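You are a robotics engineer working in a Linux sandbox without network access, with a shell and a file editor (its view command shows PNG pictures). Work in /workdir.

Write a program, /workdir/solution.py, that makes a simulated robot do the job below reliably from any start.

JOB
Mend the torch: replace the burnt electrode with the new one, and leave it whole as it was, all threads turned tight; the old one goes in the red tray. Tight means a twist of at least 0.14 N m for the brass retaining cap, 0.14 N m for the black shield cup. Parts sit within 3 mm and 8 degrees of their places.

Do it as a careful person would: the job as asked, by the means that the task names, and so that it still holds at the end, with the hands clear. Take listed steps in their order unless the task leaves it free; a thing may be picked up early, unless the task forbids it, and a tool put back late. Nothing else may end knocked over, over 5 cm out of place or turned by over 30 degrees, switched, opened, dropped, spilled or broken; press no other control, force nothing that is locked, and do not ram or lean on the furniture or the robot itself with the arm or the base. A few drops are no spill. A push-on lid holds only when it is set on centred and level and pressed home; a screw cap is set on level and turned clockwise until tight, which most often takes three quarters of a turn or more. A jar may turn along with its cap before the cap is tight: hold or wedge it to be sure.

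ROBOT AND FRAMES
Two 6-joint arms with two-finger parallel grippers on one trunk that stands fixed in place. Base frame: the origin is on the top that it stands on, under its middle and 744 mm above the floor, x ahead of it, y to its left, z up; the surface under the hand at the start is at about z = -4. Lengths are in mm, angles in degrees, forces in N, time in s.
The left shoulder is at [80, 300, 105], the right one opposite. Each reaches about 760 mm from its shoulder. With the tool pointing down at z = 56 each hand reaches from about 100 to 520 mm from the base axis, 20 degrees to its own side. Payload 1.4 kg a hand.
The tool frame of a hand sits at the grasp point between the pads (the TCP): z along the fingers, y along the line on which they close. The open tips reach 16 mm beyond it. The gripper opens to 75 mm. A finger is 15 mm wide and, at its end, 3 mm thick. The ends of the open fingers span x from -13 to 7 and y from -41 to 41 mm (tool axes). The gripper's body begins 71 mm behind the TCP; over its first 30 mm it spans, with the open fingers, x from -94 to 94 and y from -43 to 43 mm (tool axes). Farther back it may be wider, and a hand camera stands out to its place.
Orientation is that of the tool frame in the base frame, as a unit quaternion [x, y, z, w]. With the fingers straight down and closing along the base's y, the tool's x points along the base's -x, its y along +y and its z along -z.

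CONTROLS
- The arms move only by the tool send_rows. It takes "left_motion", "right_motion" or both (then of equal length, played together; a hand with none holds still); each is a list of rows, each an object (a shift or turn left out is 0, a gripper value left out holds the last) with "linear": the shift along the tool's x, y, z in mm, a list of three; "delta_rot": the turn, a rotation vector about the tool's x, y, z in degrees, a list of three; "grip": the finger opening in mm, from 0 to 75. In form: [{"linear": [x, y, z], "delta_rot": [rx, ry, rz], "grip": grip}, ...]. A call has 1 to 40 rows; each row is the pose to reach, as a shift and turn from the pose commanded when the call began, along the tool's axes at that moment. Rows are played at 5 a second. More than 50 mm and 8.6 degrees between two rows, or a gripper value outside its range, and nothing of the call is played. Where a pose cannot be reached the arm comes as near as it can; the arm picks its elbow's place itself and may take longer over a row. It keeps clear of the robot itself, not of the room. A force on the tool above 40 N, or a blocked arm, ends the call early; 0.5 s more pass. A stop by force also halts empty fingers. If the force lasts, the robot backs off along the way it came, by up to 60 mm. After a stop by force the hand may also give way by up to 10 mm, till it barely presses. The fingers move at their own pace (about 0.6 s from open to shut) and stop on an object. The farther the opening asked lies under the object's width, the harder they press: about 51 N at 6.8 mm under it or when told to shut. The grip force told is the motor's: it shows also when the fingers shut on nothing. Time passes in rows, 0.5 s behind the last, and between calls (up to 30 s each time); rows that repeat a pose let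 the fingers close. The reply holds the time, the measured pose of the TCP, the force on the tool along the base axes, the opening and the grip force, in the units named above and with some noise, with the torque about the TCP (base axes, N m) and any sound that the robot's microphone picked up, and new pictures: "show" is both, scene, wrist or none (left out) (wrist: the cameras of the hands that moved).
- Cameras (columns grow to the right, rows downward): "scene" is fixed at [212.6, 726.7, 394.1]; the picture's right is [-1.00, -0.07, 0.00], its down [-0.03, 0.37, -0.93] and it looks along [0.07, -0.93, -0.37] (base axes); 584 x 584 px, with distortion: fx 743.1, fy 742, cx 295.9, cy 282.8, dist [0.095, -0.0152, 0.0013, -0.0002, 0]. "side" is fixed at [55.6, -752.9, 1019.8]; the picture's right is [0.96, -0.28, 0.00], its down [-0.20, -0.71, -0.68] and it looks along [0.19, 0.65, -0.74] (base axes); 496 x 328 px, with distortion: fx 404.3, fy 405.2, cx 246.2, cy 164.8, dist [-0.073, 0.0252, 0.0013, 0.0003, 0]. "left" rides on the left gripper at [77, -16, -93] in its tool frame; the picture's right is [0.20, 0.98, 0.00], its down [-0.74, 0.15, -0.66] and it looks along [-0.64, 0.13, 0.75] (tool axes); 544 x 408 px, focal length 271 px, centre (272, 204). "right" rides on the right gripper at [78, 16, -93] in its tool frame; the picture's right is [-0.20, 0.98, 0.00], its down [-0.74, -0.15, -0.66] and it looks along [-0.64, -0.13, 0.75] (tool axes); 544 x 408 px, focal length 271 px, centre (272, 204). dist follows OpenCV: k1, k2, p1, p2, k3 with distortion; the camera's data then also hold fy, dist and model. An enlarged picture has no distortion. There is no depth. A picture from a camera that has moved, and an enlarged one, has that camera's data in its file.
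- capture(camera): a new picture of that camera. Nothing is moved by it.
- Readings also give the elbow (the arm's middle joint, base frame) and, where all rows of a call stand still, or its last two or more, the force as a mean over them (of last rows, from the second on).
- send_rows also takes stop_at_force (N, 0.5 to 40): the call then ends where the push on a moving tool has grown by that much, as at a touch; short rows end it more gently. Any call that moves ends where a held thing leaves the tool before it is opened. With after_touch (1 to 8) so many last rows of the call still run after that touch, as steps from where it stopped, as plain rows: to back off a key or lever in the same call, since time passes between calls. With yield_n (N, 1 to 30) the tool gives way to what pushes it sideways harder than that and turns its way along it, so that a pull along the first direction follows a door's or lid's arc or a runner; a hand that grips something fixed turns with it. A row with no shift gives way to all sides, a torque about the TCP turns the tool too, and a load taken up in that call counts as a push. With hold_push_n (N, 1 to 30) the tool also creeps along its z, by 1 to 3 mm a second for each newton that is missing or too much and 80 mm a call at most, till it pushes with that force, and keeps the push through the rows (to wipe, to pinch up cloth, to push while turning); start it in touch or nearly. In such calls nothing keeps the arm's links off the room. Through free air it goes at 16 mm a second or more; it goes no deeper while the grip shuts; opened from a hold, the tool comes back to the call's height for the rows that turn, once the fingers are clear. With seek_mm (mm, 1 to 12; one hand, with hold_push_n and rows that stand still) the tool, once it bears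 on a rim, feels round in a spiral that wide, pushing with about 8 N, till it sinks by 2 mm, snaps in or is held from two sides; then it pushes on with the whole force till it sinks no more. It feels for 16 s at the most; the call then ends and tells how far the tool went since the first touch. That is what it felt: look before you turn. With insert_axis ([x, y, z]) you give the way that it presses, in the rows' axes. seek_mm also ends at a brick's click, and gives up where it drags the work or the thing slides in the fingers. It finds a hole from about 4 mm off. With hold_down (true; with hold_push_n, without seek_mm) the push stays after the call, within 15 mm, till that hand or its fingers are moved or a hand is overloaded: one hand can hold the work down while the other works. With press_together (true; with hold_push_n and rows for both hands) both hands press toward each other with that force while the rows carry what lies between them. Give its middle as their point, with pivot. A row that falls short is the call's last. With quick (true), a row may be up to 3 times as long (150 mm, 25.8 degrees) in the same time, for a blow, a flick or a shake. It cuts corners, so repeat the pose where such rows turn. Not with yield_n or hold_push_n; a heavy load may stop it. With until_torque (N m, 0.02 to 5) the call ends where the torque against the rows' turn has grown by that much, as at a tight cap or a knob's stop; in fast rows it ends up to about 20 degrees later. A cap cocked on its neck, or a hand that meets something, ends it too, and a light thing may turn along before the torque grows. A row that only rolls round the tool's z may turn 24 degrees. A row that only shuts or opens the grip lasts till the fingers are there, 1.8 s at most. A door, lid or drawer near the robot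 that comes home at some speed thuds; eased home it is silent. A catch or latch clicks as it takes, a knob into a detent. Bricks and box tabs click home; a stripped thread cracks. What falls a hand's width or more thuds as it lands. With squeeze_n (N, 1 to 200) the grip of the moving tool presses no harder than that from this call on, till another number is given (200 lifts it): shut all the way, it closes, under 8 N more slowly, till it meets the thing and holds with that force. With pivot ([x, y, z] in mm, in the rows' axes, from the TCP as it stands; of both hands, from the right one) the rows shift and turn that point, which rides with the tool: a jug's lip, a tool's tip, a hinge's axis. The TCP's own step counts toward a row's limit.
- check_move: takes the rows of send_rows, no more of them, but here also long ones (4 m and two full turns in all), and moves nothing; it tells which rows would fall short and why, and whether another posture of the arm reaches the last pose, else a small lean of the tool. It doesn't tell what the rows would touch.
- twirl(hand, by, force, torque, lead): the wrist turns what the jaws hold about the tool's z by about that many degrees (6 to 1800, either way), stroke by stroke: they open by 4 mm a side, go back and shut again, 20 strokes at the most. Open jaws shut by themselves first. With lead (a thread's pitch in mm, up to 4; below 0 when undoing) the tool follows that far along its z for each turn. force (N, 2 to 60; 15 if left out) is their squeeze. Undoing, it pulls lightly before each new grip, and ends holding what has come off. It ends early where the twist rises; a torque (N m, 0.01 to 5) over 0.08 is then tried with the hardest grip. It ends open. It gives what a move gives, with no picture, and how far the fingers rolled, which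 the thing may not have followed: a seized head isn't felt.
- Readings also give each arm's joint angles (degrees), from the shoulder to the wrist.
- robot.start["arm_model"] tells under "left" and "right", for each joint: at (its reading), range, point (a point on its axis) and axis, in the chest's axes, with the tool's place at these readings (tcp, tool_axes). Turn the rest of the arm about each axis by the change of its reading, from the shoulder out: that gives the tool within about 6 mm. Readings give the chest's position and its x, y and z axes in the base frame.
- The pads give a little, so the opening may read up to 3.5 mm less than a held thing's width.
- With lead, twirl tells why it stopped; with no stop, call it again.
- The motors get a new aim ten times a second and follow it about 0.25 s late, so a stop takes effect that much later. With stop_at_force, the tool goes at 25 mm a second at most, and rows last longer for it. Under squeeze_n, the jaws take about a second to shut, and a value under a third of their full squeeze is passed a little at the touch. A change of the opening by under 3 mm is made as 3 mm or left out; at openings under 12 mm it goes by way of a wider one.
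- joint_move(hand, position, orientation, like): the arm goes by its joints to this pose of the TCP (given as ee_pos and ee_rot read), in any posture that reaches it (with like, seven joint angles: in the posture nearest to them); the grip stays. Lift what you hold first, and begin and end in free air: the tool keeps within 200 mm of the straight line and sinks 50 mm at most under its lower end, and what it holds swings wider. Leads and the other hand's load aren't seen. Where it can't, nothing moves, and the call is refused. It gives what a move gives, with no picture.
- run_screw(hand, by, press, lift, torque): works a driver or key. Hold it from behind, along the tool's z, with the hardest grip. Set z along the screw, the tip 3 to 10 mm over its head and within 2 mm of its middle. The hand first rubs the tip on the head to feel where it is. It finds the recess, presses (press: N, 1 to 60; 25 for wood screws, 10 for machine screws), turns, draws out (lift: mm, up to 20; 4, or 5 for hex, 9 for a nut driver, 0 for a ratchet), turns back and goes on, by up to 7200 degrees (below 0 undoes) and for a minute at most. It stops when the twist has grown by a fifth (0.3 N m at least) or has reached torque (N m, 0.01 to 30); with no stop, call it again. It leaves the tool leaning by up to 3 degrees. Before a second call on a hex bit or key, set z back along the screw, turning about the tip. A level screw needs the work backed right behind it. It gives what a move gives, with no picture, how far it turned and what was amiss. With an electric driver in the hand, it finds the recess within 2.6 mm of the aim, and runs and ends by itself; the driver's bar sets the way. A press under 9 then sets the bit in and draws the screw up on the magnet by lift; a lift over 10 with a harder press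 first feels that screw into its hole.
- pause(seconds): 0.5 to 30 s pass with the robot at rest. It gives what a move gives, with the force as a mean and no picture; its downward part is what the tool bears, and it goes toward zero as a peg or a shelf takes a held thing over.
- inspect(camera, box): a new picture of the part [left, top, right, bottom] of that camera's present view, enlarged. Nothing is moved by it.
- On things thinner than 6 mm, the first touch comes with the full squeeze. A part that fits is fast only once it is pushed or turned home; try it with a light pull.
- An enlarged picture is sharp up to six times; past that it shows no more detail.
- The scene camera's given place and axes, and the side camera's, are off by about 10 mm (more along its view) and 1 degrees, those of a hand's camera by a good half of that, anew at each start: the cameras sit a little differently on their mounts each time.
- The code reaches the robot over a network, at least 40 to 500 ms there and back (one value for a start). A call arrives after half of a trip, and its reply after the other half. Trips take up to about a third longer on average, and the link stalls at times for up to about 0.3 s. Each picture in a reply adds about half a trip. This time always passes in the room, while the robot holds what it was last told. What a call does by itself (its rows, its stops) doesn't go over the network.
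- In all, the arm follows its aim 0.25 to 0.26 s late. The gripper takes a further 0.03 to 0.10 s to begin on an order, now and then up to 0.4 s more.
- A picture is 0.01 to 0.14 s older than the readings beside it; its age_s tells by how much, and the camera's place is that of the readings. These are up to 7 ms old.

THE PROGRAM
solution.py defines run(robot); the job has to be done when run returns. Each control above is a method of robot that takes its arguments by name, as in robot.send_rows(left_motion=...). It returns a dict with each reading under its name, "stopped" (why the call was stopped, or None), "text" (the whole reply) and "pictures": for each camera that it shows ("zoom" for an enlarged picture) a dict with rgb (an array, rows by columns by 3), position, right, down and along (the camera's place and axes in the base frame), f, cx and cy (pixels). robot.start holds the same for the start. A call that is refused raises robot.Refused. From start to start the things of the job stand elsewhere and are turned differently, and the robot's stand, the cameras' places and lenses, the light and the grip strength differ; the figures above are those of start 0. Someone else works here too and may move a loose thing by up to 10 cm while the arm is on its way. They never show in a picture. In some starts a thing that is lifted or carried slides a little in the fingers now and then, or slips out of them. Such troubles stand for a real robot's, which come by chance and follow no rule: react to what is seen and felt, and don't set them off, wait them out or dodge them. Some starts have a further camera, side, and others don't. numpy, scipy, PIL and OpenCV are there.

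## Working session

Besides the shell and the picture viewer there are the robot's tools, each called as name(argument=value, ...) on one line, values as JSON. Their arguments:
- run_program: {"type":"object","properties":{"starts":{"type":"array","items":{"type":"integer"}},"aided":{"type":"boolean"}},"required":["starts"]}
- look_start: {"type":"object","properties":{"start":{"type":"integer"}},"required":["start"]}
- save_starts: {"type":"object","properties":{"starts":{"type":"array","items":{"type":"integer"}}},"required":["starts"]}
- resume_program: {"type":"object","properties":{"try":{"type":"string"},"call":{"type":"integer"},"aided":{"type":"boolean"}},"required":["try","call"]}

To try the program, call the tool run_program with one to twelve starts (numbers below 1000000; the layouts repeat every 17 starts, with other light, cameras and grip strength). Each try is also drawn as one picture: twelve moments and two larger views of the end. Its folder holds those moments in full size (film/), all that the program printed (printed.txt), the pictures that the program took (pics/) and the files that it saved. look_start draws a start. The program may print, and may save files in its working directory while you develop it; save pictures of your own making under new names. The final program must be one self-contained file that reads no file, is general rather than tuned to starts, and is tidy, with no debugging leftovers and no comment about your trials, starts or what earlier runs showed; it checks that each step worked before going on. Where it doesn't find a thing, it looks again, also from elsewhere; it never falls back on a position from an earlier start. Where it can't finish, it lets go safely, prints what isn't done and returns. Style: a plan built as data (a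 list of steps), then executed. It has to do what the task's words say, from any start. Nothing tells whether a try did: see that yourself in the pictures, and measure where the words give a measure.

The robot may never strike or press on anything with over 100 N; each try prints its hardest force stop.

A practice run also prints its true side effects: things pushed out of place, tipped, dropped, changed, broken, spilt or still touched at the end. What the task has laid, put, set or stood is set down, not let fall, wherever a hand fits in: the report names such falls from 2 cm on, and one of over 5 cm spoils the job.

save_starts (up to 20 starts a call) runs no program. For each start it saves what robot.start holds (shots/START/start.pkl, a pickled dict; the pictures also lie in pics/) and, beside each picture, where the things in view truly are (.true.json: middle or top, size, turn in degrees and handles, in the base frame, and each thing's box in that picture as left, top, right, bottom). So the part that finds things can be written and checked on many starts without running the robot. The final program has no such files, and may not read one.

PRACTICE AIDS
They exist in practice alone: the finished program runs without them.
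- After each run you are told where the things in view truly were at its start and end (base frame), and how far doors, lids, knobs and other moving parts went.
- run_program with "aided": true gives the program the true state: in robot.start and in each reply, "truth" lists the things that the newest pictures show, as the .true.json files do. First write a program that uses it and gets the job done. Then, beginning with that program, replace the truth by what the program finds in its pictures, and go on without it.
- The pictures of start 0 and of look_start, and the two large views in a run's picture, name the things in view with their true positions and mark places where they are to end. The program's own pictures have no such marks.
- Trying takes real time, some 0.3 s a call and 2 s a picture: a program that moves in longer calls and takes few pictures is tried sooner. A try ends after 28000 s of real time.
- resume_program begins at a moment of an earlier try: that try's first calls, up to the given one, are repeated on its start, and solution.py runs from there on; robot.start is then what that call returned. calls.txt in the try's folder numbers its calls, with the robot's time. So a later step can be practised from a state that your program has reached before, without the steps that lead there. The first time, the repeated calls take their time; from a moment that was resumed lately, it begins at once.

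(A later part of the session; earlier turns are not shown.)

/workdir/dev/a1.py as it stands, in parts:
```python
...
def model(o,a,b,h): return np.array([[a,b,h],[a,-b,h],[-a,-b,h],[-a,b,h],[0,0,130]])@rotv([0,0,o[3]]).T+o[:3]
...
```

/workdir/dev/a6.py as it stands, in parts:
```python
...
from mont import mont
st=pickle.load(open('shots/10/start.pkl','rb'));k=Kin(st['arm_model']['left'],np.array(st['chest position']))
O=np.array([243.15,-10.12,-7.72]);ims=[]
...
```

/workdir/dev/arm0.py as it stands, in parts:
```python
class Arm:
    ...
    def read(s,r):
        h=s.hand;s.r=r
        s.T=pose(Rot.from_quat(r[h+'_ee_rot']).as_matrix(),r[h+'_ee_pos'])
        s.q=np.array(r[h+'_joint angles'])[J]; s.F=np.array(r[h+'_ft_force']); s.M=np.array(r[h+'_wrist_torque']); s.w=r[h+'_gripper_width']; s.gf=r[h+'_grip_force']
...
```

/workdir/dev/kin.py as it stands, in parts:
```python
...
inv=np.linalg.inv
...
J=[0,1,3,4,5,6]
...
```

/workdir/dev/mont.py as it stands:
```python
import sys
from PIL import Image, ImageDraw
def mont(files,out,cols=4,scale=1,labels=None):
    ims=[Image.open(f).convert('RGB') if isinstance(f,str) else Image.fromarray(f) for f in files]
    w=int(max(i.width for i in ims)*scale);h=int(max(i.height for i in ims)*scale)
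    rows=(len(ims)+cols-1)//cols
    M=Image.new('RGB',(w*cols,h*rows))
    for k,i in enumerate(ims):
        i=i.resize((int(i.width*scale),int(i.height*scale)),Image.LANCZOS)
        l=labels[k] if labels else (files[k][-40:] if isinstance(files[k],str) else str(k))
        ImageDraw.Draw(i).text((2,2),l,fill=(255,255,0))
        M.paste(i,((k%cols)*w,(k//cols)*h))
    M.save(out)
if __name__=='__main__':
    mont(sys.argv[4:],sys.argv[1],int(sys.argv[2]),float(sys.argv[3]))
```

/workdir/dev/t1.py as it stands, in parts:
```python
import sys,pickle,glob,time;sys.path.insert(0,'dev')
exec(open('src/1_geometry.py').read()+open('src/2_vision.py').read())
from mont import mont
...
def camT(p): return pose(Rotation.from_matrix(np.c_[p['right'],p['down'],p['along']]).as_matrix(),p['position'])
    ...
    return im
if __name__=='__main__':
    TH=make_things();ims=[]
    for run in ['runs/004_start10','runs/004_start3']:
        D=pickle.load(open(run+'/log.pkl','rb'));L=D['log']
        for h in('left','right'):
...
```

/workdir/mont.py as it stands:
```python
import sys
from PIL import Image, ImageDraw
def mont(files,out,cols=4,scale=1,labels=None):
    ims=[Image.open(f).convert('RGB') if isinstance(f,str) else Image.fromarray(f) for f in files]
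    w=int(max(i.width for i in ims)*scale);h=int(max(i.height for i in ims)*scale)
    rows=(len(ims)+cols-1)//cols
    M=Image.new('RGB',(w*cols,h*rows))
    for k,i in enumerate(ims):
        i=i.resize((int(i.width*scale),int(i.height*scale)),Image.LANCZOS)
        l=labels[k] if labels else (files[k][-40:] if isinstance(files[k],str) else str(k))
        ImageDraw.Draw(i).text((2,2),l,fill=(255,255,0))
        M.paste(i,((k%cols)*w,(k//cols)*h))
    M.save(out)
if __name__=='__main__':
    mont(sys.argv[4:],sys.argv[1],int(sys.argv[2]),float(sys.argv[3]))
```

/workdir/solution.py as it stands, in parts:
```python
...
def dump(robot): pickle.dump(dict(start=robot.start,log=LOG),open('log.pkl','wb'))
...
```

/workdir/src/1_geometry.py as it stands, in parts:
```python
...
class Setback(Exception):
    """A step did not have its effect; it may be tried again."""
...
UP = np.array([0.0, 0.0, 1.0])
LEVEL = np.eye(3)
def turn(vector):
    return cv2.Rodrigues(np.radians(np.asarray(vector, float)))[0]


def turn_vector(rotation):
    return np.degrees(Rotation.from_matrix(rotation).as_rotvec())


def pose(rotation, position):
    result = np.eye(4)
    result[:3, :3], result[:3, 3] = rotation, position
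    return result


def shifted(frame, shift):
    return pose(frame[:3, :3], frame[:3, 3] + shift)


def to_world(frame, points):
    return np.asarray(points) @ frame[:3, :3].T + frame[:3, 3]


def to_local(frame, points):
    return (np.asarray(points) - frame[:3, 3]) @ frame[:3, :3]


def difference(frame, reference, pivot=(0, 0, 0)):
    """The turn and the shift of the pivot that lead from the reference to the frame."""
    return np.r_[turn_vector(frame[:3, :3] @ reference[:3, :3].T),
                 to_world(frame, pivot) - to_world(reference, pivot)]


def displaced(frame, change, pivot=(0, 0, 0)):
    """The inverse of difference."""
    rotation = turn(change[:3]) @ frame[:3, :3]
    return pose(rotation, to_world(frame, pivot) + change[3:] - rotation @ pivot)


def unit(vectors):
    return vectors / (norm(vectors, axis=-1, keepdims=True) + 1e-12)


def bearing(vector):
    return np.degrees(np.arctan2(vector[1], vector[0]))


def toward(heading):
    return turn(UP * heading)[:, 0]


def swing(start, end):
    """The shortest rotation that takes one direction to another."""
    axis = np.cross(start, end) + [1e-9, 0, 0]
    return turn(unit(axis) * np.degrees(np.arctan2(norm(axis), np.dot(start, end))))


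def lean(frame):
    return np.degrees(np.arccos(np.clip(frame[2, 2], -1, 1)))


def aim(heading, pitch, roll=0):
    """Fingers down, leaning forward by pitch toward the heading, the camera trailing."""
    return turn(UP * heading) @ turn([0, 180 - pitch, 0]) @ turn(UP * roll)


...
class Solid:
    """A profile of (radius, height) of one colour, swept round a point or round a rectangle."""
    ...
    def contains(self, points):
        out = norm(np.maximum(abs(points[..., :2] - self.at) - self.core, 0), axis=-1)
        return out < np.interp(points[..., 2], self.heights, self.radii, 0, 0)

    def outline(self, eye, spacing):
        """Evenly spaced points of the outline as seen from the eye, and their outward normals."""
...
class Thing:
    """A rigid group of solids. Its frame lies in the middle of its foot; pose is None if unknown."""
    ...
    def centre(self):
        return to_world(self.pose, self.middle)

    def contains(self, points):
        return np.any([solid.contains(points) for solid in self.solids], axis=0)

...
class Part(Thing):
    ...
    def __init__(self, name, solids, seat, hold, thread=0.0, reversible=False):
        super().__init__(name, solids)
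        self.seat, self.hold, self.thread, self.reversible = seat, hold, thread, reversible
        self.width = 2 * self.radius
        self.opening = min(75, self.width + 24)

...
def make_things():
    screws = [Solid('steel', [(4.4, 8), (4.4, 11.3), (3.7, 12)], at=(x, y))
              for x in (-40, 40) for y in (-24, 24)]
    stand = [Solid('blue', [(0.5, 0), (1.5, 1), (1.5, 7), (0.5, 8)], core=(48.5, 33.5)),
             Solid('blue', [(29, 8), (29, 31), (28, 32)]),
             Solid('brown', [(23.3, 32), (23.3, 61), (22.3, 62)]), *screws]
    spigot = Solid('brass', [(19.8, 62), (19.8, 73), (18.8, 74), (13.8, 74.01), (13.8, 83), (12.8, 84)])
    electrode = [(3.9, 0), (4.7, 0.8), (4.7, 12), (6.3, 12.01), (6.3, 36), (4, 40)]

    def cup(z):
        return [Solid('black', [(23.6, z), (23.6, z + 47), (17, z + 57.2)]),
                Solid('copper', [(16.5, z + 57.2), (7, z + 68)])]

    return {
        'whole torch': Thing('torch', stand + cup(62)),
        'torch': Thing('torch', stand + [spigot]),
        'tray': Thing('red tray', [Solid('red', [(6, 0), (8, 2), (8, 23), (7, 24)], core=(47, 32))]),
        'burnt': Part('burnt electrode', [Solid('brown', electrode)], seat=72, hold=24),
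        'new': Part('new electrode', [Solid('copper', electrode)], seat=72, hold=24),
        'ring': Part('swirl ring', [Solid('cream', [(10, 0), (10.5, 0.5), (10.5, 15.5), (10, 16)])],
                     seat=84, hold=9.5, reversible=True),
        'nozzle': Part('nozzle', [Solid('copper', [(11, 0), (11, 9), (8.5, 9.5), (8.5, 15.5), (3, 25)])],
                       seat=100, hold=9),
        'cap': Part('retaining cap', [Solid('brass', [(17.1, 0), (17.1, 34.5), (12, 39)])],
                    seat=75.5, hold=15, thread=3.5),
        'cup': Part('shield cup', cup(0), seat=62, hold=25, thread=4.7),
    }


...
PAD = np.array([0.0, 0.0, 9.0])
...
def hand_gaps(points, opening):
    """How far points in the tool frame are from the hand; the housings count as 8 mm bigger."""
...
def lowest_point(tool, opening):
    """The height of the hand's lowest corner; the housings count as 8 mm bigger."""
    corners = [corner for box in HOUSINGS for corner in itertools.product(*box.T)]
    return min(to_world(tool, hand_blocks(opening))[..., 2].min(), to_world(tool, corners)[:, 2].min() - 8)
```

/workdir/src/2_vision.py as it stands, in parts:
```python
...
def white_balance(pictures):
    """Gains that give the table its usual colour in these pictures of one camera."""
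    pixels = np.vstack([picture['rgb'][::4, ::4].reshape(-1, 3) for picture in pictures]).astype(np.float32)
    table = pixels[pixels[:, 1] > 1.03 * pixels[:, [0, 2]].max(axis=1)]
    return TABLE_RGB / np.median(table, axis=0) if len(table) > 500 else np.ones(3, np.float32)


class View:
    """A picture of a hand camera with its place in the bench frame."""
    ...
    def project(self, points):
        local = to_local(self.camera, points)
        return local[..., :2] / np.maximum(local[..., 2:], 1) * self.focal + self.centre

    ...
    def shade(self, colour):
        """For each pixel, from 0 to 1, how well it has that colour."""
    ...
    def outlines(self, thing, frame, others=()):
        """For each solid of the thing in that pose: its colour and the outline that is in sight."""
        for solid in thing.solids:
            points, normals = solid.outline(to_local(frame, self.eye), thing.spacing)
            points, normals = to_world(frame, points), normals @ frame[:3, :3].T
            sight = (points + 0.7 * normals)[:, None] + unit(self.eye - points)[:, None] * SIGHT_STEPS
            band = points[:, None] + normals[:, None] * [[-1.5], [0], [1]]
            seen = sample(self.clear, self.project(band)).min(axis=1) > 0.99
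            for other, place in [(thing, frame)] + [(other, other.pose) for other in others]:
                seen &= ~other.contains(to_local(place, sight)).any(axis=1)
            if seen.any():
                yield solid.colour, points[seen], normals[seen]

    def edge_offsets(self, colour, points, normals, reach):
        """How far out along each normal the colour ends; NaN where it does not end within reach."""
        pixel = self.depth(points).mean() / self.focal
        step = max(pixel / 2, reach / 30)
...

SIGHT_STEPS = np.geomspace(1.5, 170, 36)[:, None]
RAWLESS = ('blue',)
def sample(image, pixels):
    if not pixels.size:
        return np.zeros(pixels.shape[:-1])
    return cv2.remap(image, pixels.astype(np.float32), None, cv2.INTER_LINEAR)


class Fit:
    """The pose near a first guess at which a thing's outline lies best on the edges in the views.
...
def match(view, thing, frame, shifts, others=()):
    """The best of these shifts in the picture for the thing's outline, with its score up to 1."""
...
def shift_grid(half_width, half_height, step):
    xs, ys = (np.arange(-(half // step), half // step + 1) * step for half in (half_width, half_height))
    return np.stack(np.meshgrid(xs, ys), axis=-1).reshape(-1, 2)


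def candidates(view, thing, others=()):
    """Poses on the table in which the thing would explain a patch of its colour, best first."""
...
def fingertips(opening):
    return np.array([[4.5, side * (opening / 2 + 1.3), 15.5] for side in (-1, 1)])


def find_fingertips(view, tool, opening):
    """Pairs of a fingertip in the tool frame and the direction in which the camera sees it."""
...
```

View /workdir/v/a.png

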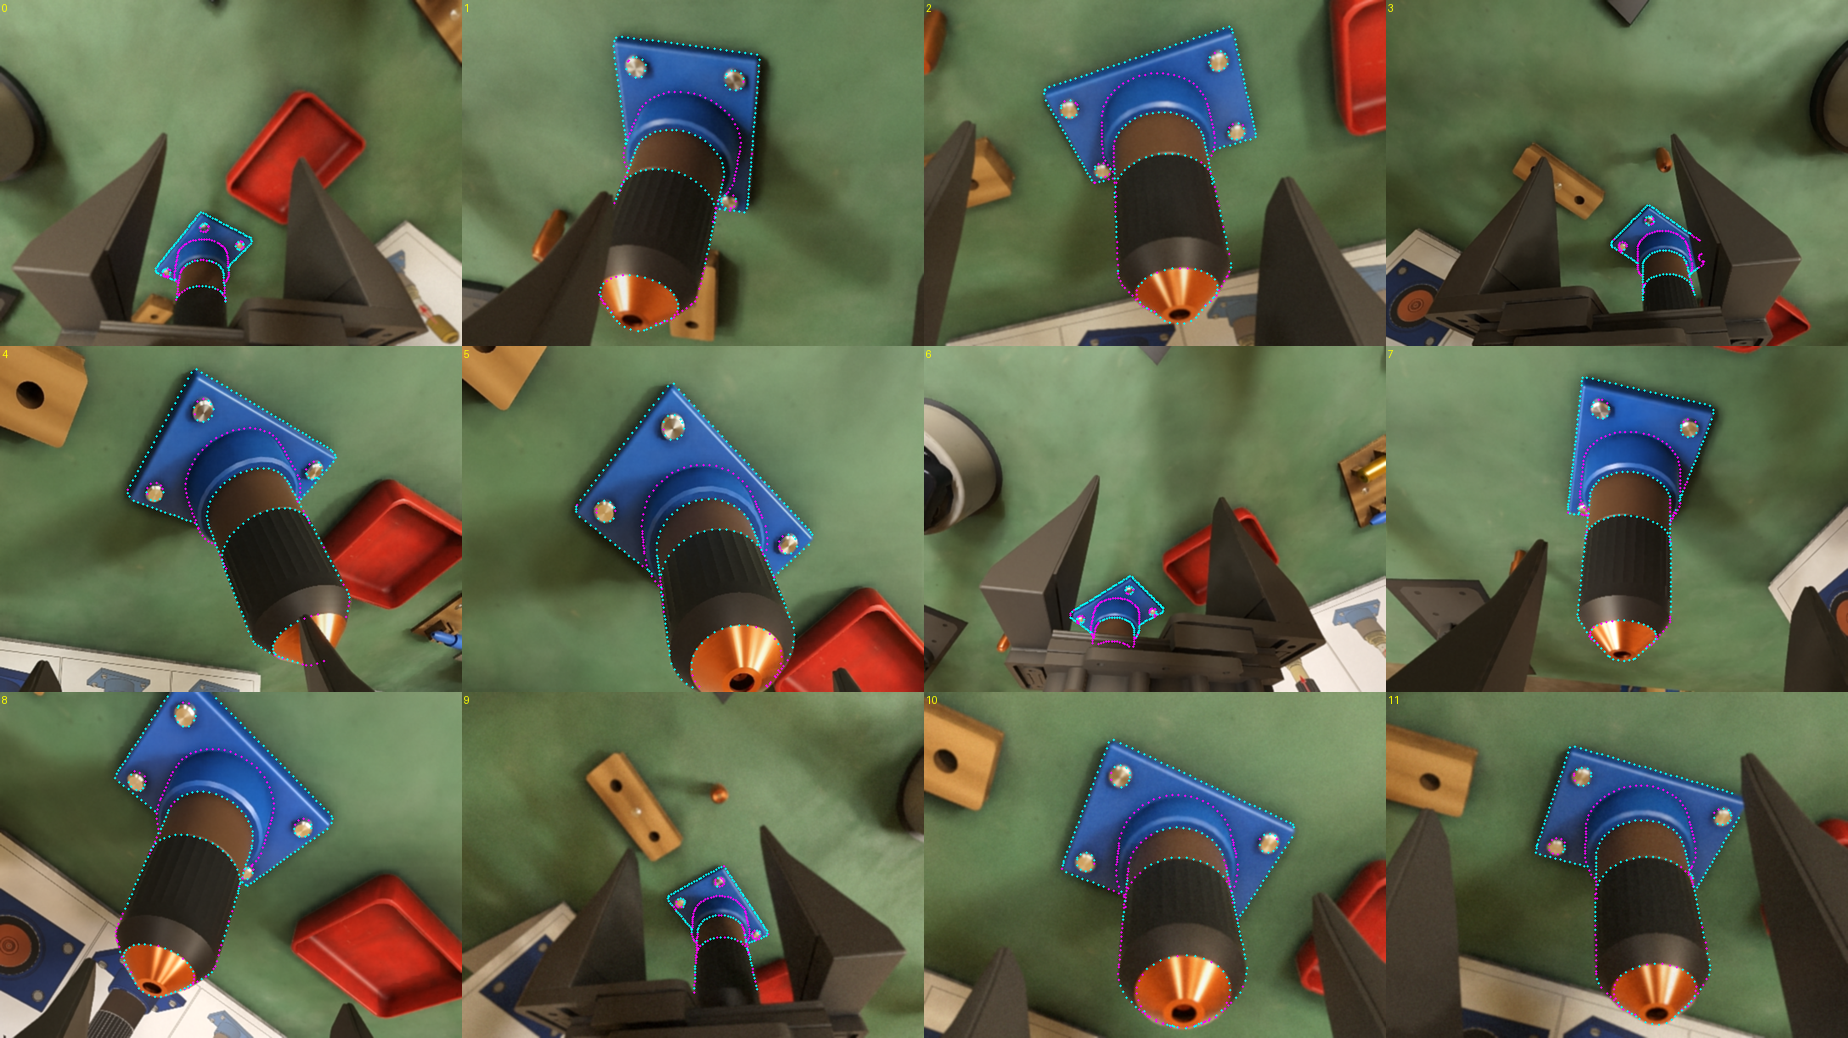

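```bash
cd /workdir && python3 - <<'E'
s=open('src/2_vision.py').read()
old=s[s.index("            sight = (points + 0.7 * normals)[:, None] + unit(self.eye"):s.index("            if seen.any():")]
new='''            band = points[:, None] + normals[:, None] * [[-1.5], [0], [1]]
            seen = sample(self.clear, self.project(band)).min(axis=1) > 0.99
            sight = (points + 0.7 * normals)[:, None] + unit(self.eye - points)[:, None] * SIGHT_STEPS
            for other, place in [(thing, frame)] + [(other, other.pose) for other in others]:
                local = to_local(place, sight)
                if (norm(local[..., :2], axis=2) < other.radius).any():
                    for piece in other.solids:
                        matters = (SIGHT_STEPS[:, 0] > 0) | (piece.colour == solid.colour)
                        seen &= ~piece.contains(local[:, matters]).any(axis=1)
'''
s=s.replace(old,new).replace("SIGHT_STEPS = np.geomspace(1.5, 170, 36)[:, None]","SIGHT_STEPS = np.r_[np.geomspace(1.5, 170, 36), -np.geomspace(1.5, 80, 24)][:, None]")
open('src/2_vision.py','w').write(s)
E
cat > src/3_arm.py <<'E'
# ---------------------------------------------------------------------------------------- arms

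JOINTS = [0, 1, 3, 4, 5, 6]
HAND_CENTRE = (-40, 0, -90)
# What calibration finds, and how large it may be: the turn and shift of the arm's foot, the
# offsets of the joints, their sag under the hand's weight, the turn and shift of the camera.
ERROR_SIZES = np.r_[1.5, 1.5, 8, 40, 40, 12, [3.0] * 6, [0.25] * 6, [0.7] * 3, [7.0] * 3]
ARM_SCATTER = np.diag([0.1, 0.1, 0.1, 0.3, 0.3, 0.3]) ** 2


def picture_pose(picture):
    axes = np.c_[picture['right'], picture['down'], picture['along']]
    return pose(Rotation.from_matrix(axes).as_matrix(), picture['position'])


class Chain:
    """The kinematics by which the robot reckons its readings and its rows."""

    def __init__(self, model, chest):
        self.home = np.array(model['at'])[JOINTS]
        self.low, self.high = np.array(model['range'])[JOINTS].T + [[1], [-1]]
        self.points = to_world(chest, np.array(model['point'])[JOINTS])
        self.axes = unit(np.array(model['axis'])[JOINTS]) @ chest[:3, :3].T
        self.tool = chest @ pose(Rotation.from_matrix(np.transpose(model['tool_axes'])).as_matrix(), model['tcp'])
        self.twists = np.zeros((6, 4, 4))
        self.twists[:, :3, :3] = np.cross(np.eye(3), self.axes[:, None])
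        self.twists[:, :3, 3] = np.cross(self.points, self.axes)

    def links(self, joints):
        turns = np.radians(joints - self.home)[:, None, None]
        steps = np.eye(4) + np.sin(turns) * self.twists + (1 - np.cos(turns)) * (self.twists @ self.twists)
        return np.array(list(itertools.accumulate(steps, np.matmul)))

    def forward(self, joints):
        return self.links(joints)[-1] @ self.tool

    def jacobian(self, joints, point=(0, 0, 0)):
        links = self.links(joints)
        axes = np.einsum('nij,nj->ni', links[:, :3, :3], self.axes)
        origins = np.einsum('nij,nj->ni', links[:, :3, :3], self.points) + links[:, :3, 3]
        return np.c_[axes, np.radians(np.cross(axes, to_world(links[-1] @ self.tool, point) - origins))].T

    def solve(self, target, joints, forward):
        """The joint angles near the given ones that come nearest the target, and by what they miss it."""
        weights = np.array([2.0, 2, 2, 1, 1, 1])
        for _ in range(30):
            miss = difference(target, forward(joints)) * weights
            slopes = self.jacobian(joints) * weights[:, None]
            for _ in range(2):
                step = np.linalg.solve(slopes.T @ slopes + 0.01 * np.eye(6), slopes.T @ miss)
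                slopes = slopes * ~np.where(step > 0, joints >= self.high, joints <= self.low)
            if abs(step).max() < 0.003:
                break
            joints = np.clip(joints + step * min(1, 30 / abs(step).max()), self.low, self.high)
        return joints, norm(miss)

    def angles_of(self, reading, joints):
        """Refines joint readings by a finer reading of the tool's pose."""
        for _ in range(2):
            miss = difference(reading, self.forward(joints))
            joints = joints + np.linalg.lstsq(self.jacobian(joints), miss, rcond=1e-3)[0]
        return joints


class Calibration:
    """Where tool and camera truly are at given joint readings, learnt from the camera's pictures."""

    def __init__(self, chain, mount):
        self.chain, self.mount = chain, mount
        self.errors = np.zeros(len(ERROR_SIZES))
        self.sightings, self.tips = [], []

    @property
    def foot(self):
        return displaced(np.eye(4), self.errors[:6], self.chain.points[0])

    def tool(self, joints):
        levers = self.chain.jacobian(joints, HAND_CENTRE)[5]
        return self.foot @ self.chain.forward(joints + self.errors[6:12] + self.errors[12:18] * levers)

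    @property
    def true_mount(self):
        return displaced(self.mount, self.errors[18:])

    def camera(self, joints):
        return self.tool(joints) @ self.true_mount

    def add_sighting(self, view, fit):
        weight = np.linalg.cholesky(inv(fit.spread + ARM_SCATTER)).T
        self.sightings.append((view.joints, inv(view.camera) @ fit.pose, weight))

    def update(self, torch):
        def residuals(scaled):
            self.errors = scaled * ERROR_SIZES
            parts = [weight @ difference(self.camera(joints) @ seen, torch.pose, torch.middle)
                     for joints, seen, weight in self.sightings]
            for tip, direction in self.tips:
                local = to_local(self.true_mount, tip)
                parts.append((local[:2] - direction * local[2]) / 0.25)
            return np.concatenate([part / (1 + part @ part / 10) ** 0.4 for part in parts] + [scaled])

        self.errors = least_squares(residuals, self.errors / ERROR_SIZES, ftol=1e-4, max_nfev=25).x * ERROR_SIZES


E
cat > dev/t2.py <<'E'
exec(open('dev/t1.py').read().split("if __name__")[0]);exec(open('src/3_arm.py').read())
def torch(d):
    screws=[Solid('steel',[(d['rs'],8),(d['rs'],d['zs']-.7),(d['rs']-.7,d['zs'])],at=(x,y)) for x in(-d['a'],d['a']) for y in(-d['b'],d['b'])]
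    return Thing('t',[Solid('blue',[(.5,d['z0']),(1.5,d['z0']+1),(1.5,d['z1']-1),(.5,d['z1'])],core=(48.5,d['B'])),Solid('blue',[(d['rc'],8),(d['rc'],31),(d['rc']-1,32)]),
      Solid('brown',[(d['rb'],d['zb']),(d['rb'],61),(d['rb']-1,62)]),*screws,Solid('black',[(d['r0'],d['zk']),(d['r0'],68),(d['rk'],68.01),(d['rk'],105),(d['r1'],105.01),(d['r1'],d['zz']),(d['r2'],d['z2'])]),Solid('copper',[(d['r3'],d['z2']),(d['r4'],d['z4'])])])
d=dict(rs=4.4,zs=12,a=40,b=24,z0=0,z1=8,B=33.5,rc=29,rb=23.3,zb=32,r0=23.6,rk=23.7,zk=62,r1=23.6,zz=109,r2=17,z2=119.2,r3=16.5,r4=7,z4=130)
V=[];CAL={}
for run in ['runs/004_start10','runs/004_start3']:
    D=pickle.load(open(run+'/log.pkl','rb'));L=D['log'];st=D['start']
    for h in('left','right'):
        es=[e for e in L if e['hand']==h];g=white_balance([e['p'] for e in es])
        ch=Chain(st['arm_model'][h],pose(LEVEL,st['chest position']));cal=CAL[run,h]=Calibration(ch,inv(es[0]['T'])@camT(es[0]['p']))
        def mk(e):
            q=ch.angles_of(camT(e['p'])@inv(cal.mount),e['q']);v=View(e['p'],g,cal.camera(q),[(cal.tool(q),e['w'])]);v.joints=q;v.cal=cal;return v
        for e in es:
            if e['tag']=='fing' and e['w']>10 and e['box']:
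                v=mk(e);cal.tips+=list(find_fingertips(v,cal.tool(v.joints),e['w']))
        cal.update(None);print(len(cal.tips),cal.errors[18:],[(to_local(cal.true_mount,t)[:2]-u*to_local(cal.true_mount,t)[2]) for t,u in cal.tips])
        th=torch(d)
        for e in es:
            if e['tag']=='cal':
                v=mk(e);c=candidates(v,th);f=Fit(th,[v],c[0][0][1],[4,4,10,30,30,30],reach=10);v.T=f.pose
                if f.quality>.5: V.append(v)
                v.shades={}
print(len(V))
keys=list(d)
for it in range(3):
    th=torch(d);alts=[torch({**d,k:d[k]+.3}) for k in keys];H=np.eye(len(keys))*1.;b=np.zeros(len(keys));Q=[];RS=[]
    for v in V:
        v.f=f=Fit(th,[v],v.T,[4,4,10,30,30,30],reach=1.5);v.T=f.pose;Q.append(f.quality);rows=[]
        if it==2: v.shades={};continue
        eye=to_local(v.T,v.eye)
        for i,s in enumerate(th.solids):
            one=Thing.__new__(Thing);one.__dict__.update(th.__dict__);one.solids=[s];th.pose=v.T
            for c,P,N in v.outlines(one,v.T,[th]):
                o=v.edge_offsets(c,P,N,1.3);Pl=to_local(v.T,P);Nl=N@v.T[:3,:3];J=np.zeros((len(P),len(keys)))
                for k,a in enumerate(alts):
                    if np.allclose(a.solids[i].mesh,s.mesh): continue
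                    P2,_=a.solids[i].outline(eye,.4);j=cKDTree(unit(P2-eye)).query(unit(Pl-eye))[1];J[:,k]=np.clip(((P2[j]-Pl)*Nl).sum(1)/.3,-1,1)
                rows.append(np.c_[np.cross(Pl,Nl),Nl,J,o])
        R=np.vstack(rows);R=R[np.isfinite(R[:,-1])];RS.append(np.median(abs(R[:,-1])));R=R/np.sqrt(1+(R[:,-1:]/.4)**2)
        U=np.linalg.qr(R[:,:6])[0];J=R[:,6:-1]-U@(U.T@R[:,6:-1]);H+=J.T@J;b+=J.T@R[:,-1];v.shades={}
    print('quality',np.median(Q),np.median(RS) if RS else '')
    for key,cal in CAL.items():
        vs=[v for v in V if v.cal is cal];cal.sightings=[]
        th.pose=pose(turn(UP*turn_vector(vs[0].T[:3,:3])),vs[0].T[:3,3]*[1,1,0])
        for v in vs: cal.add_sighting(v,v.f)
        t=time.time();cal.update(th)
        r=np.array([difference(cal.camera(q)@S,th.pose,th.middle).reshape(2,3)@cal.camera(q)[:3,:3] for q,S,_ in cal.sightings]).reshape(-1,6)
        print(key[1],'rms',r.std(0),'%.1fs'%(time.time()-t),cal.errors if it==2 else '')
    for k,x in zip(keys,np.linalg.solve(H,b)): d[k]+=x
    print({k:round(float(x),2) for k,x in d.items()})
E
time python3 dev/t2.py
```

```text
4 [ 0.47 -0.01 -0.34 -1.58 -0.94  1.42] [array([ 0.01, -0.12]), array([-0.14, -0.23]), array([-0.09,  0.2 ]), array([0.22, 0.15])]
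4 [-0.2  -0.01  0.41  2.92  5.78 -4.93] [array([-0.16, -0.38]), array([-0.12, -0.14]), array([0.08, 0.31]), array([0.19, 0.17])]
4 [  0.14  -0.07  -0.18   3.95  -3.42 -11.69] [array([ 0.03, -0.13]), array([ 0.01, -0.24]), array([-0.11,  0.14]), array([0.07, 0.25])]
3 [ 0.41  0.04 -0.33  4.08 -1.37 -3.32] [array([-0.06,  0.18]), array([ 0.06, -0.15]), array([ -2.81, -18.53])]
88
quality 0.8206763618128252 0.18370914995097265
left rms [0.21 0.11 0.1  0.39 0.21 0.6 ] 0.6s 
right rms [0.22 0.12 0.1  0.57 0.37 0.49] 0.9s 
left rms [0.15 0.11 0.08 0.52 0.19 0.36] 0.8s 
right rms [0.25 0.18 0.11 0.29 0.31 0.87] 0.9s 
{'rs': 4.5, 'zs': 11.29, 'a': 40.16, 'b': 24.12, 'z0': -0.8, 'z1': 7.1, 'B': 33.54, 'rc': 28.61, 'rb': 23.18, 'zb': 31.15, 'r0': 23.75, 'rk': 23.78, 'zk': 61.8, 'r1': 23.51, 'zz': 108.99, 'r2': 17.45, 'z2': 118.69, 'r3': 16.78, 'r4': 6.79, 'z4': 129.48}
quality 0.8379989065062876 0.13993647614879384
left rms [0.13 0.1  0.09 0.37 0.21 0.52] 0.4s 
right rms [0.17 0.12 0.08 0.52 0.35 0.46] 0.5s 
left rms [0.11 0.1  0.07 0.51 0.2  0.34] 0.4s 
right rms [0.19 0.16 0.09 0.29 0.32 0.71] 0.5s 
{'rs': 4.59, 'zs': 10.75, 'a': 40.24, 'b': 24.17, 'z0': -1.3, 'z1': 6.65, 'B': 33.55, 'rc': 28.31, 'rb': 23.14, 'zb': 30.62, 'r0': 23.83, 'rk': 23.84, 'zk': 61.48, 'r1': 23.51, 'zz': 108.68, 'r2': 17.64, 'z2': 118.33, 'r3': 16.95, 'r4': 6.63, 'z4': 129.14}
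quality 0.8392226148409894 
left rms [0.13 0.09 0.08 0.38 0.23 0.51] 0.5s [  0.24  -1.28   1.05 -11.57  -8.44   5.67  -0.15   0.61  -0.18  -0.35   0.74  -1.34   0.    -0.04  -0.07  -0.16  -0.3    0.     0.11   0.08  -0.15  -1.67  -1.49   1.22]
right rms [0.16 0.13 0.09 0.52 0.35 0.42] 0.5s [-0.32 -0.68  4.36 43.07  3.    1.43  0.61  0.51 -0.41  3.5  -0.92  5.26 -0.    0.04  0.01 -0.18 -0.15 -0.    0.01 -0.41  0.08  3.73  5.84 -4.39]
left rms [0.11 0.1  0.07 0.51 0.21 0.36] 0.4s [ 0.26 -0.4  -1.7  16.35  0.48 -4.23  0.24 -0.32 -0.34  1.16 -0.85  2.59 -0.   -0.04 -0.05 -0.17 -0.23  0.01 -0.12 -0.77  0.39  4.72 -3.29 -9.79]
right rms [0.17 0.15 0.1  0.3  0.32 0.67] 0.4s [-0.9  -0.93 -1.06 12.04  7.14 -4.09 -0.15 -0.54  0.39  1.88 -1.97  0.15 -0.   -0.11  0.1  -0.31 -0.16 -0.    0.19  0.1  -1.15  3.64 -3.12 -2.43]
{'rs': 4.59, 'zs': 10.75, 'a': 40.24, 'b': 24.17, 'z0': -1.3, 'z1': 6.65, 'B': 33.55, 'rc': 28.31, 'rb': 23.14, 'zb': 30.62, 'r0': 23.83, 'rk': 23.84, 'zk': 61.48, 'r1': 23.51, 'zz': 108.68, 'r2': 17.64, 'z2': 118.33, 'r3': 16.95, 'r4': 6.63, 'z4': 129.14}
real	1m27.993s
user	1m25.372s
sys	0m3.333s
```

```bash
cd /workdir && python3 - <<'E'
s=open('src/1_geometry.py').read()
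s=s.replace("[(4.4, 8), (4.4, 11.3), (3.7, 12)]","[(4.55, 8), (4.55, 11.3), (3.85, 12)]").replace("core=(48.5, 33.5)","core=(48.2, 33.35)").replace("[(29, 8), (29, 31), (28, 32)]","[(28, 8), (28, 30.7), (27, 31.7)]")
s=s.replace("[(23.3, 32), (23.3, 61), (22.3, 62)]","[(23, 31.7), (23, 61), (22, 62)]").replace("[(23.6, z), (23.6, z + 47), (17, z + 57.2)]","[(23.7, z + 0.3), (23.6, z + 47.1), (17.5, z + 57)]").replace("[(16.5, z + 57.2), (7, z + 68)]","[(16.85, z + 57), (6.6, z + 67.8)]")
open('src/1_geometry.py','w').write(s)
E
cat >> src/3_arm.py <<'E'
class Arm:
    """Moves one hand in the bench frame and takes pictures with its camera."""

    def __init__(self, robot, hand):
        start = robot.start
        self.robot, self.hand, self.side = robot, hand, 1 if hand == 'left' else -1
        self.chain = Chain(start['arm_model'][hand], pose(np.transpose(start['chest axes']), start['chest position']))
        self.read(start)
        self.goal = self.joints
        self.model = Calibration(self.chain, None)
        self.lens, self.gains = None, np.ones(3, np.float32)
        self.load = self.grasp = None

    def read(self, reply):
        self.reading = pose(Rotation.from_quat(reply[self.hand + '_ee_rot']).as_matrix(), reply[self.hand + '_ee_pos'])
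        self.joints = self.chain.angles_of(self.reading, np.array(reply[self.hand + '_joint angles'])[JOINTS])
        self.opening = reply[self.hand + '_gripper_width']
        self.force = np.array(reply[self.hand + '_ft_force'])
        self.twist = reply[self.hand + '_wrist_torque'][2]

    @property
    def tool(self):
        return self.model.tool(self.joints)

    @property
    def shoulder(self):
        return to_world(self.model.foot, self.chain.points[0]) * [1, 1, 0]

    def heading(self, point):
        return bearing(point - self.shoulder)

    def distance(self, point):
        return norm((point - self.shoulder)[:2])

    def solve(self, tool, near=None):
        """Joint angles for that pose of the tool and whether they reach it."""
        if near is None:
            near = self.chain.home.copy()
            home = self.heading(self.model.tool(near)[:3, 3])
            near[0] += (self.heading(tool[:3, 3]) - home) * self.chain.axes[0, 2]
        joints, miss = self.chain.solve(tool, near, self.model.tool)
        return joints, miss < 0.3

    def play(self, path, opening=None, **options):
        """Goes through the joint angles, one a row, and comes to rest. False if it was stopped."""
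        path = list(path) + [path[-1]] * 2
        for first in range(0, len(path), 40):
            chunk, origin = path[first:first + 40], inv(self.chain.forward(self.goal))
            steps = [origin @ self.chain.forward(joints) for joints in chunk]
            grip = {} if opening is None else {'grip': float(opening)}
            rows = [{'linear': step[:3, 3].tolist(), 'delta_rot': turn_vector(step[:3, :3]).tolist(), **grip}
                    for step in steps]
            reply = self.robot.send_rows(**{self.hand + '_motion': rows}, **options)
            self.read(reply)
            self.goal = chunk[-1]
            if reply['stopped'] or norm(difference(self.reading, self.chain.forward(self.goal))[3:]) > 20:
                self.goal = self.joints
                return False
        return True

    def sweep(self, stops, opening=None):
        """Goes by the joints through free air, from one set of angles to the next."""
        path = []
        for start, end in zip([self.goal] + stops, stops):
            frames = [self.chain.forward(joints) for joints in np.linspace(start, end, 13)]
            steps = np.array([difference(*pair) for pair in zip(frames, frames[1:])]).reshape(12, 2, 3)
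            count = int(12 * (norm(steps, axis=2) / [7, 30]).max()) + 1
            path += list(np.linspace(start, end, count + 1)[1:])
        if not self.play(path, opening):
            raise Setback(f'the {self.hand} arm was stopped on its way')

    def follow(self, tools, **options):
        path = [self.goal]
        for tool in tools:
            path.append(self.solve(tool, path[-1])[0])
        return self.play(path[1:], **options)

    def push(self, tool, pace=12, **options):
        """Moves the command straight to that pose, wherever the hand itself has got to."""
        start = self.model.tool(self.goal)
        change = difference(tool, start)
        count = int(max(norm(change[:3]) / 6, norm(change[3:]) / pace)) + 1
        return self.follow([displaced(start, change * (k + 1) / count) for k in range(count)], **options)

    def move(self, tool, within=3.0, **options):
        """Moves straight through free air, making up for the soft joints' lag until it is there."""
        for _ in range(4):
            self.goal = self.joints
            if not self.push(tool, **options):
                break
            miss = difference(tool, self.tool)
            if norm(miss) < within:
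                return
            if norm(miss[3:]) > 9:
                break
        if norm(difference(tool, self.tool)) > 4:
            raise Setback(f'the {self.hand} hand was held up')

    def lower(self, tool):
        """Feels its way down to a little under that pose; tells how far over it the hand came to bear."""
        start, rest = self.model.tool(self.goal), self.force[2]
        height = self.tool[2, 3]
        drop = height - tool[2, 3]
        for depth in np.r_[np.linspace(0, drop - 1, int(max(drop, 0) / 4) + 2)[1:], drop + 1.5, drop + 3, drop + 5]:
            free = self.push(shifted(start, -UP * depth), pace=3)
            lag = depth - (height - self.tool[2, 3])
            if not free:
                break
            if lag > 1.8 and self.force[2] - rest > 3:
                self.push(shifted(start, -UP * (depth - lag + 1)), pace=3)
                break
        return self.tool[2, 3] - tool[2, 3]

    def shut(self, part, squeeze):
        self.play([self.goal], opening=0, squeeze_n=squeeze)
        if not self.holds(part):
            raise Setback(f'the fingers shut to {self.opening:.0f} mm, not on the {part.name}')

    def holds(self, part):
        return 0.6 * part.width < self.opening < part.width + 2.5

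    def release(self, opening):
        self.play([self.goal], opening=opening)
        self.load = None

    def picture(self, point=None, radius=None):
        """The whole picture, or one enlarged on the ball of that radius round the point."""
        if point is None:
            self.lens = self.robot.capture(camera=self.hand)['pictures'][self.hand]
            if self.model.mount is None:
                self.model.mount = inv(self.reading) @ picture_pose(self.lens)
            return self.lens
        size = np.array(self.lens['rgb'].shape[1::-1])
        local = to_local(self.model.camera(self.joints), point)
        scale = self.lens['f'] / max(local[2], 30)
        half = size / 2 * np.clip(2 * radius * scale * norm(local) / max(local[2], 30) / size[1], 1 / 6, 1)
        middle = np.clip(local[:2] * scale + [self.lens['cx'], self.lens['cy']], half, size - half)
        box = np.r_[middle - half, middle + half].round().astype(int).tolist()
        return self.robot.inspect(camera=self.hand, box=box)['pictures']['zoom']

    def view(self, picture, other=None):
        joints = self.chain.solve(picture_pose(picture) @ inv(self.model.mount),
                                  picture.setdefault('joints', self.joints), self.chain.forward)[0]
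        joints = self.chain.angles_of(picture_pose(picture) @ inv(self.model.mount), joints)
        hands = [(self.model.tool(joints), picture.setdefault('opening', self.opening))]
        view = View(picture, self.gains, self.model.camera(joints), hands + ([(other.tool, other.opening)] if other else []))
        view.joints = joints
        return view


E
cat > src/4_bench.py <<'E'
# --------------------------------------------------------------------------------------- bench

CELL = 5.0
LEVELS = np.r_[0:48:8, 48:300:14]
TRAVEL_HEIGHTS = (0, 110, 145, 185)
# Survey poses of the left hand, mirrored for the right: place from the shoulder, heading.
SURVEY = [((190, -20), -15), ((190, -60), -65), ((180, -110), -115), ((170, -200), -40)]
# Views of the torch: heading from the arm's own, pitch, roll, distance from the torch, height.
CALIBRATION_VIEWS = [(0, 12, 0, 65, 180), (0, 15, 80, 55, 175), (-40, 22, 0, 80, 165), (-50, 0, 0, 45, 160),
                     (0, 30, 0, 90, 160), (50, 0, 0, 45, 160), (40, 22, 0, 80, 165), (0, 15, -80, 55, 175),
                     (25, 15, 0, 110, 85), (-25, 22, 0, 110, 85)]
# How far a guess may be off: turns about x, y, z and shifts along them.
UNKNOWN = (4, 4, 10, 30, 30, 30)
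CALIBRATED = (0.2, 0.2, 0.2, 1, 1, 1)
STANDING = (0.5, 0.5, 6, 10, 10, 1.5)
FALLEN = (8, 8, 12, 10, 10, 4)
LOOSE = (4, 4, 4, 2.5, 2.5, 3)


class Bench:
    """What stands where, and how the arms look at it and move among it."""

    def __init__(self, robot):
        self.arms = [Arm(robot, 'left'), Arm(robot, 'right')]
        self.things = make_things()
        self.whole_torch, self.torch, self.tray = self.things.pop('whole torch'), self.things['torch'], self.things['tray']
        self.parts = [thing for thing in self.things.values() if isinstance(thing, Part)]
        self.album = []
        self.clutter = np.zeros((0, 3))
        self.table = None
        self.resting = set()

    # Moving.

    def partner(self, arm):
        return self.arms[arm is self.arms[0]]

    def nearest_arm(self, point):
        return min(self.arms, key=lambda arm: arm.distance(point))

    def known(self, *but):
        return [thing for thing in self.things.values() if thing.pose is not None and thing not in but]

    def obstacles(self, *but):
        return cKDTree(np.vstack([self.clutter] + [to_world(thing.pose, thing.cloud) for thing in self.known(*but)]))

    @staticmethod
    def gaps(obstacles, tool, opening):
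        near = obstacles.data[obstacles.query_ball_point(to_world(tool, (-20, 0, -95)), 165)]
        return np.r_[hand_gaps(to_local(tool, near), opening), 99]

    def raised(self, arm, tool, height):
        """Joint angles that put the tool at least that high, leaning it outward if they must."""
        outward = np.cross(toward(arm.heading(tool[:3, 3])), UP)
        for tilt in range(0, 91, 6):
            high = pose(turn(outward * tilt) @ tool[:3, :3], np.r_[tool[:2, 3], max(tool[2, 3], height)])
            joints, reached = arm.solve(high)
            if reached:
                return joints
        raise Setback(f'a place is out of the {arm.hand} arm\'s reach')

    def travel(self, arm, tool, opening=None):
        """Takes the hand to that pose by the lowest way that is clear."""
        obstacles = self.obstacles(arm.load)

        def clear(joints):
            frame = arm.model.tool(joints)
            carried = to_world(frame @ arm.grasp, arm.load.cloud) if arm.load else to_world(frame, [PAD])
            return min(self.gaps(obstacles, frame, opening or arm.opening).min(),
                       obstacles.query(carried, distance_upper_bound=20)[0].min(), carried[:, 2].min()) > 12

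        for height in TRAVEL_HEIGHTS:
            stops = [self.raised(arm, frame, height) for frame in (arm.tool, tool)]
            if all(map(clear, np.linspace(*stops, 25)[1:-1])):
                break
        self.resting.discard(arm)
        arm.sweep(stops + [self.raised(arm, tool, 0)], opening)

    def rest(self, arm):
        """Parks the hand beside the work, where its camera has the torch in view."""
        if arm not in self.resting:
            place = arm.shoulder + [165, 0, 225]
            place[1] = arm.side * max(arm.side * place[1], arm.side * self.torch.centre[1] + 310)
            to_torch = (self.torch.centre + 50 * UP - place) @ aim(arm.heading(place), 20)
            roll = np.clip(bearing(-to_torch), -108, 108)
            self.travel(arm, pose(aim(arm.heading(place), 20, roll), place), opening=75)
            self.resting.add(arm)

    def bring(self, arm, tool, opening=None):
        self.rest(self.partner(arm))
        self.travel(arm, tool, opening)

    def face(self, arm, point, heading=0, pitch=10, roll=0, distance=45, height=170):
        """Brings the camera to a view of the point. False if there is no reach or room for it."""
        rotation = aim(arm.heading(point) + heading, pitch, roll)
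        sight = toward(bearing(rotation @ [-1, 0, 1.2]))
        tool = pose(rotation, np.r_[point[:2], height] - distance * sight)
        if not arm.solve(tool)[1] or arm.distance(tool[:3, 3]) < 125 or self.gaps(self.obstacles(), tool, 75).min() < 8:
            return False
        self.bring(arm, tool, opening=75)
        return True

    # Looking.

    def look(self, arm, point=None, radius=None):
        return arm.view(arm.picture(point, radius), self.partner(arm))

    def measure(self, thing, views, guess, slack, search=8.0):
        """Fits the thing near the guess, after a coarse search up to that far from it."""
        others = self.known(thing, self.tray) if thing in self.things.values() else []
        rows = [np.c_[np.diag(1 / np.array(slack[3:])), np.zeros(3)]]
        for view in views:
            pixel = max(view.depth(to_world(guess, thing.middle)), 30) / view.focal
            score, shift = match(view, thing, guess, shift_grid(search, search, max(1, search / 15)) / pixel, others)
            if score > 0.3:
                rows.append(np.c_[view.camera[:3, :2].T, shift * pixel])
        rows = np.vstack(rows)
        guess = shifted(guess, np.linalg.lstsq(rows[:, :3], rows[:, 3], rcond=None)[0])
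        return Fit(thing, views, guess, slack, others, reach=np.clip(thing.radius / 4, 4, 10))

    def look_at_torch(self, arm, top):
        """A view of the torch up to that height, with the camera's place corrected by the torch itself."""
        view = self.look(arm, to_world(self.torch.pose, UP * (top + 20) / 2), (top - 20) / 2 + 12)
        fit = Fit(self.torch, [view], self.torch.pose, CALIBRATED, self.known(self.torch, self.tray), reach=3)
        if fit.quality > 0.4:
            view.camera = self.torch.pose @ inv(fit.pose) @ view.camera
        return view

    def measure_on_torch(self, arm, part, guess):
        """Fits a part on or over the torch as both hand cameras see it."""
        part.pose = guess
        views = [self.look_at_torch(one, guess[2, 3] + part.height) for one in (arm, self.partner(arm))]
        return self.measure(part, views, guess, LOOSE)

    def seat(self, part, screwed=False):
        return pose(LEVEL, to_world(self.torch.pose, UP * (part.seat + part.thread * (not screwed))))

    def on_torch(self, frame):
        return frame is not None and frame[2, 3] > 50 and norm(frame[:2, 3] - self.torch.pose[:2, 3]) < 20

    def stack_top(self, but):
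        return max([self.torch.height] + [part.pose[2, 3] + part.height for part in self.parts
                                          if part is not but and self.on_torch(part.pose)])

    def survey(self):
        """Looks over the table with both hands, learns the fingertips' places and finds the torch."""
        def visit(arm, place, heading):
            place = arm.shoulder + [place[0], place[1] * arm.side, 190]
            roll = arm.heading(place) - heading * arm.side
            arm.sweep([self.raised(arm, pose(aim(arm.heading(place), 10, roll), place), 0)], opening=75)

        self.album, self.resting = [], set()
        for arm in self.arms:
            visit(arm, *SURVEY[0])
        for arm in self.arms:
            overviews, close_ups = [], []
            for stop, opening in zip(SURVEY, (75, 40, 75, 25)):
                visit(arm, *stop)
                overviews.append(arm.picture())
                arm.view(overviews[-1])
                arm.release(opening)
                close_ups.append(arm.picture(to_world(arm.tool, fingertips(0)[0]), opening * 0.38 + 18))
                arm.view(close_ups[-1])
            visit(arm, *SURVEY[0])
            arm.gains = white_balance(overviews)
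            for picture in close_ups:
                view = arm.view(picture)
                arm.model.tips += find_fingertips(view, arm.model.tool(view.joints), picture['opening'])
            if len(arm.model.tips) < 4:
                raise Setback(f'the {arm.hand} camera does not see its fingertips')
            arm.model.update(self.whole_torch)
            self.album += [(arm, picture) for picture in overviews]
        views = [arm.view(picture) for arm, picture in self.album]
        fits = [Fit(self.whole_torch, [view], options[0][1], UNKNOWN, reach=10)
                for view in views for options in candidates(view, self.whole_torch)[:2] if options[0][0] > 0.3]
        fits = [fit for fit in fits if fit.quality > 0.6]
        if not fits:
            raise Setback('the torch is not to be seen')
        best = min(fits, key=lambda fit: np.trace(fit.spread) / fit.quality ** 4).pose
        self.torch.pose = self.whole_torch.pose = pose(turn(UP * bearing(best[:3, 0])), best[:3, 3] * [1, 1, 0])
        for part in self.parts:
            part.pose = None if part is self.things['new'] else self.seat(part, screwed=True)

    def calibrate(self, arm):
        """Learns the arm's errors from views of the torch from many sides."""
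        torch = self.whole_torch
        for viewpoint in CALIBRATION_VIEWS:
            if (len(arm.model.sightings) >= 3 or viewpoint[-1] >= 160) and self.face(arm, torch.centre, *viewpoint):
                doubt = 12 if arm.model.sightings else 50
                picture = arm.picture(torch.centre - 12 * UP, 62 + doubt)
                view = arm.view(picture)
                fit = self.measure(torch, [view], torch.pose, UNKNOWN, search=doubt)
                fit = Fit(torch, [view], fit.pose, UNKNOWN, reach=4)
                if fit.quality > 0.6:
                    arm.model.add_sighting(view, fit)
                    arm.model.update(torch)
                    self.album.append((arm, picture))
        if len(arm.model.sightings) < 5:
            raise Setback(f'the {arm.hand} camera has too few good views of the torch')

    def map_table(self):
        """Takes all space as cluttered through which no camera has seen the green table top."""
        mast = np.mean([arm.shoulder for arm in self.arms], axis=0) - self.arms[0].chain.points[0] * [1, 0, 0]
        grid = mast + np.stack(np.meshgrid(np.arange(-40, 640, CELL), np.arange(-560, 560, CELL), LEVELS,
                                           indexing='ij'), axis=-1)
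        empty = np.zeros(grid.shape[:3], bool)
        for arm, picture in self.album:
            view = arm.view(picture)
            green = cv2.erode(cv2.medianBlur(view.shade('green'), 3) * view.clear, np.ones((3, 3)),
                              iterations=int(view.focal / 150))
            empty |= sample(green, view.project(grid.reshape(len(grid), -1, 3))).reshape(empty.shape) > 0.5
        empty = np.logical_or.accumulate(empty, axis=2)
        empty |= (abs(to_local(self.torch.pose, grid)[..., :2]) < (62, 47)).all(axis=-1)
        full = ~empty & (LEVELS < 20 + 2 * CELL * ndimage.distance_transform_edt(~empty[..., 0])[..., None])
        full |= norm((grid - mast)[..., :2], axis=-1) < 55
        self.clutter = grid[full & ~ndimage.binary_erosion(full, border_value=1)] + 4 * UP
        self.table = cKDTree(grid[..., 0, :][~full[..., 0]])

    def near_table(self, thing, frame):
        return self.table.query(to_world(frame, thing.middle) * [1, 1, 0])[0] < 55

    def examine(self, thing, point):
        """Looks closely from two sides for the thing near the point and notes its pose if it is there."""
        arm, views = self.nearest_arm(point), []
        for heading, pitch, height in ((-30, 10, 130), (30, 10, 130), (-30, 15, 170), (30, 15, 170), (0, 25, 170),
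                                       (-70, 5, 160), (70, 5, 160), (0, 35, 130), (25, 35, 110)):
            if len(views) < 2 and self.face(arm, point, heading, pitch, 0, pitch * height / 50, height):
                views.append(self.look(arm, point, max(thing.radius, thing.height / 2) + 25))
        others = self.known(thing, self.tray)
        guesses = [guess for view in views for options in candidates(view, thing, others)[:2]
                   for score, guess in options[:3] if score > 0.3]
        fits = [Fit(thing, views, guess, FALLEN, others) for guess in guesses]
        fits = [fit for fit in fits if fit.quality > 0.55 and -5 < to_world(fit.pose, thing.cloud)[:, 2].min() < 20]
        if fits:
            thing.pose = max(fits, key=lambda fit: fit.quality).pose
            outline = cKDTree(to_world(thing.pose, thing.cloud)[:, :2])
            self.clutter = self.clutter[outline.query(self.clutter[:, :2], distance_upper_bound=20)[0] > 12]
        return bool(fits)

    def overviews(self, point):
        """Views in which to look for a thing: earlier ones, then new ones round the point and the torch."""
        if point is None:
            yield [arm.view(picture) for arm, picture in self.album if picture['f'] == arm.lens['f']]
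            point = self.torch.centre
        places = [point] + [point + 110 * toward(heading) for heading in (180, -90, 90, 0)]
        places += [self.torch.centre + 220 * toward(heading) for heading in (-130, -90, -45, 45, 90, 130)]
        for place in places:
            for arm in sorted(self.arms, key=lambda arm: arm.distance(place)):
                if arm.distance(place) < 480 and (self.face(arm, place, 0, 10, 0, 50, 190)
                                                  or self.face(arm, place, 0, 20, 0, 100, 190)):
                    yield [self.look(arm)]

    def search(self, thing):
        """Finds a thing that stands or lies somewhere on the table."""
        last = None if thing.pose is None else thing.centre
        thing.pose, tried = None, []
        for views in self.overviews(last):
            others = self.known(thing, self.tray)
            leads = [options[0] for view in views for options in candidates(view, thing, others)]
            for score, guess in sorted(leads, key=lambda lead: -lead[0])[:4]:
                point = to_world(guess, thing.middle)
                if score > 0.35 and self.near_table(thing, guess) and sum(norm(point - old) < 15 for old in tried) < 2:
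                    tried.append(point)
                    if self.examine(thing, point):
                        return
        raise Setback(f'the {thing.name} is not to be found')


E
cat > src/5_job.py <<'E'
# ----------------------------------------------------------------------------------------- job

CARRY_SQUEEZE = 25
CLEARANCE = 20
STROKE = 100
LEAD = 1.4
TIGHT = 0.4
TRIES = 6


class Job(Bench):
    """The steps of the work."""

    # Choosing grasps and places.

    def rise(self, part, frame):
        """How far a part must go up from that pose to be free to travel."""
        return (self.stack_top(part) if self.on_torch(frame) else 26) + CLEARANCE - frame[2, 3] * (lean(frame) < 30)

    def hover(self, part, frame, tool):
        """The pose over a grasp at which the fingers, and the part if they hold it, are free to travel."""
        top = to_world(frame, part.cloud)[:, 2].max()
        return shifted(tool, UP * max(self.rise(part, frame), top + CLEARANCE - lowest_point(tool, part.opening)))

    def cost(self, arm, part, frame, tool, obstacles):
        """How awkward it is to hold the part in that pose with the tool in that one; inf if impossible."""
        joints, reached = arm.solve(tool)
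        hover = self.hover(part, frame, tool)
        if not reached or lowest_point(tool, part.opening) < 0 or not arm.solve(hover, joints)[1]:
            return np.inf
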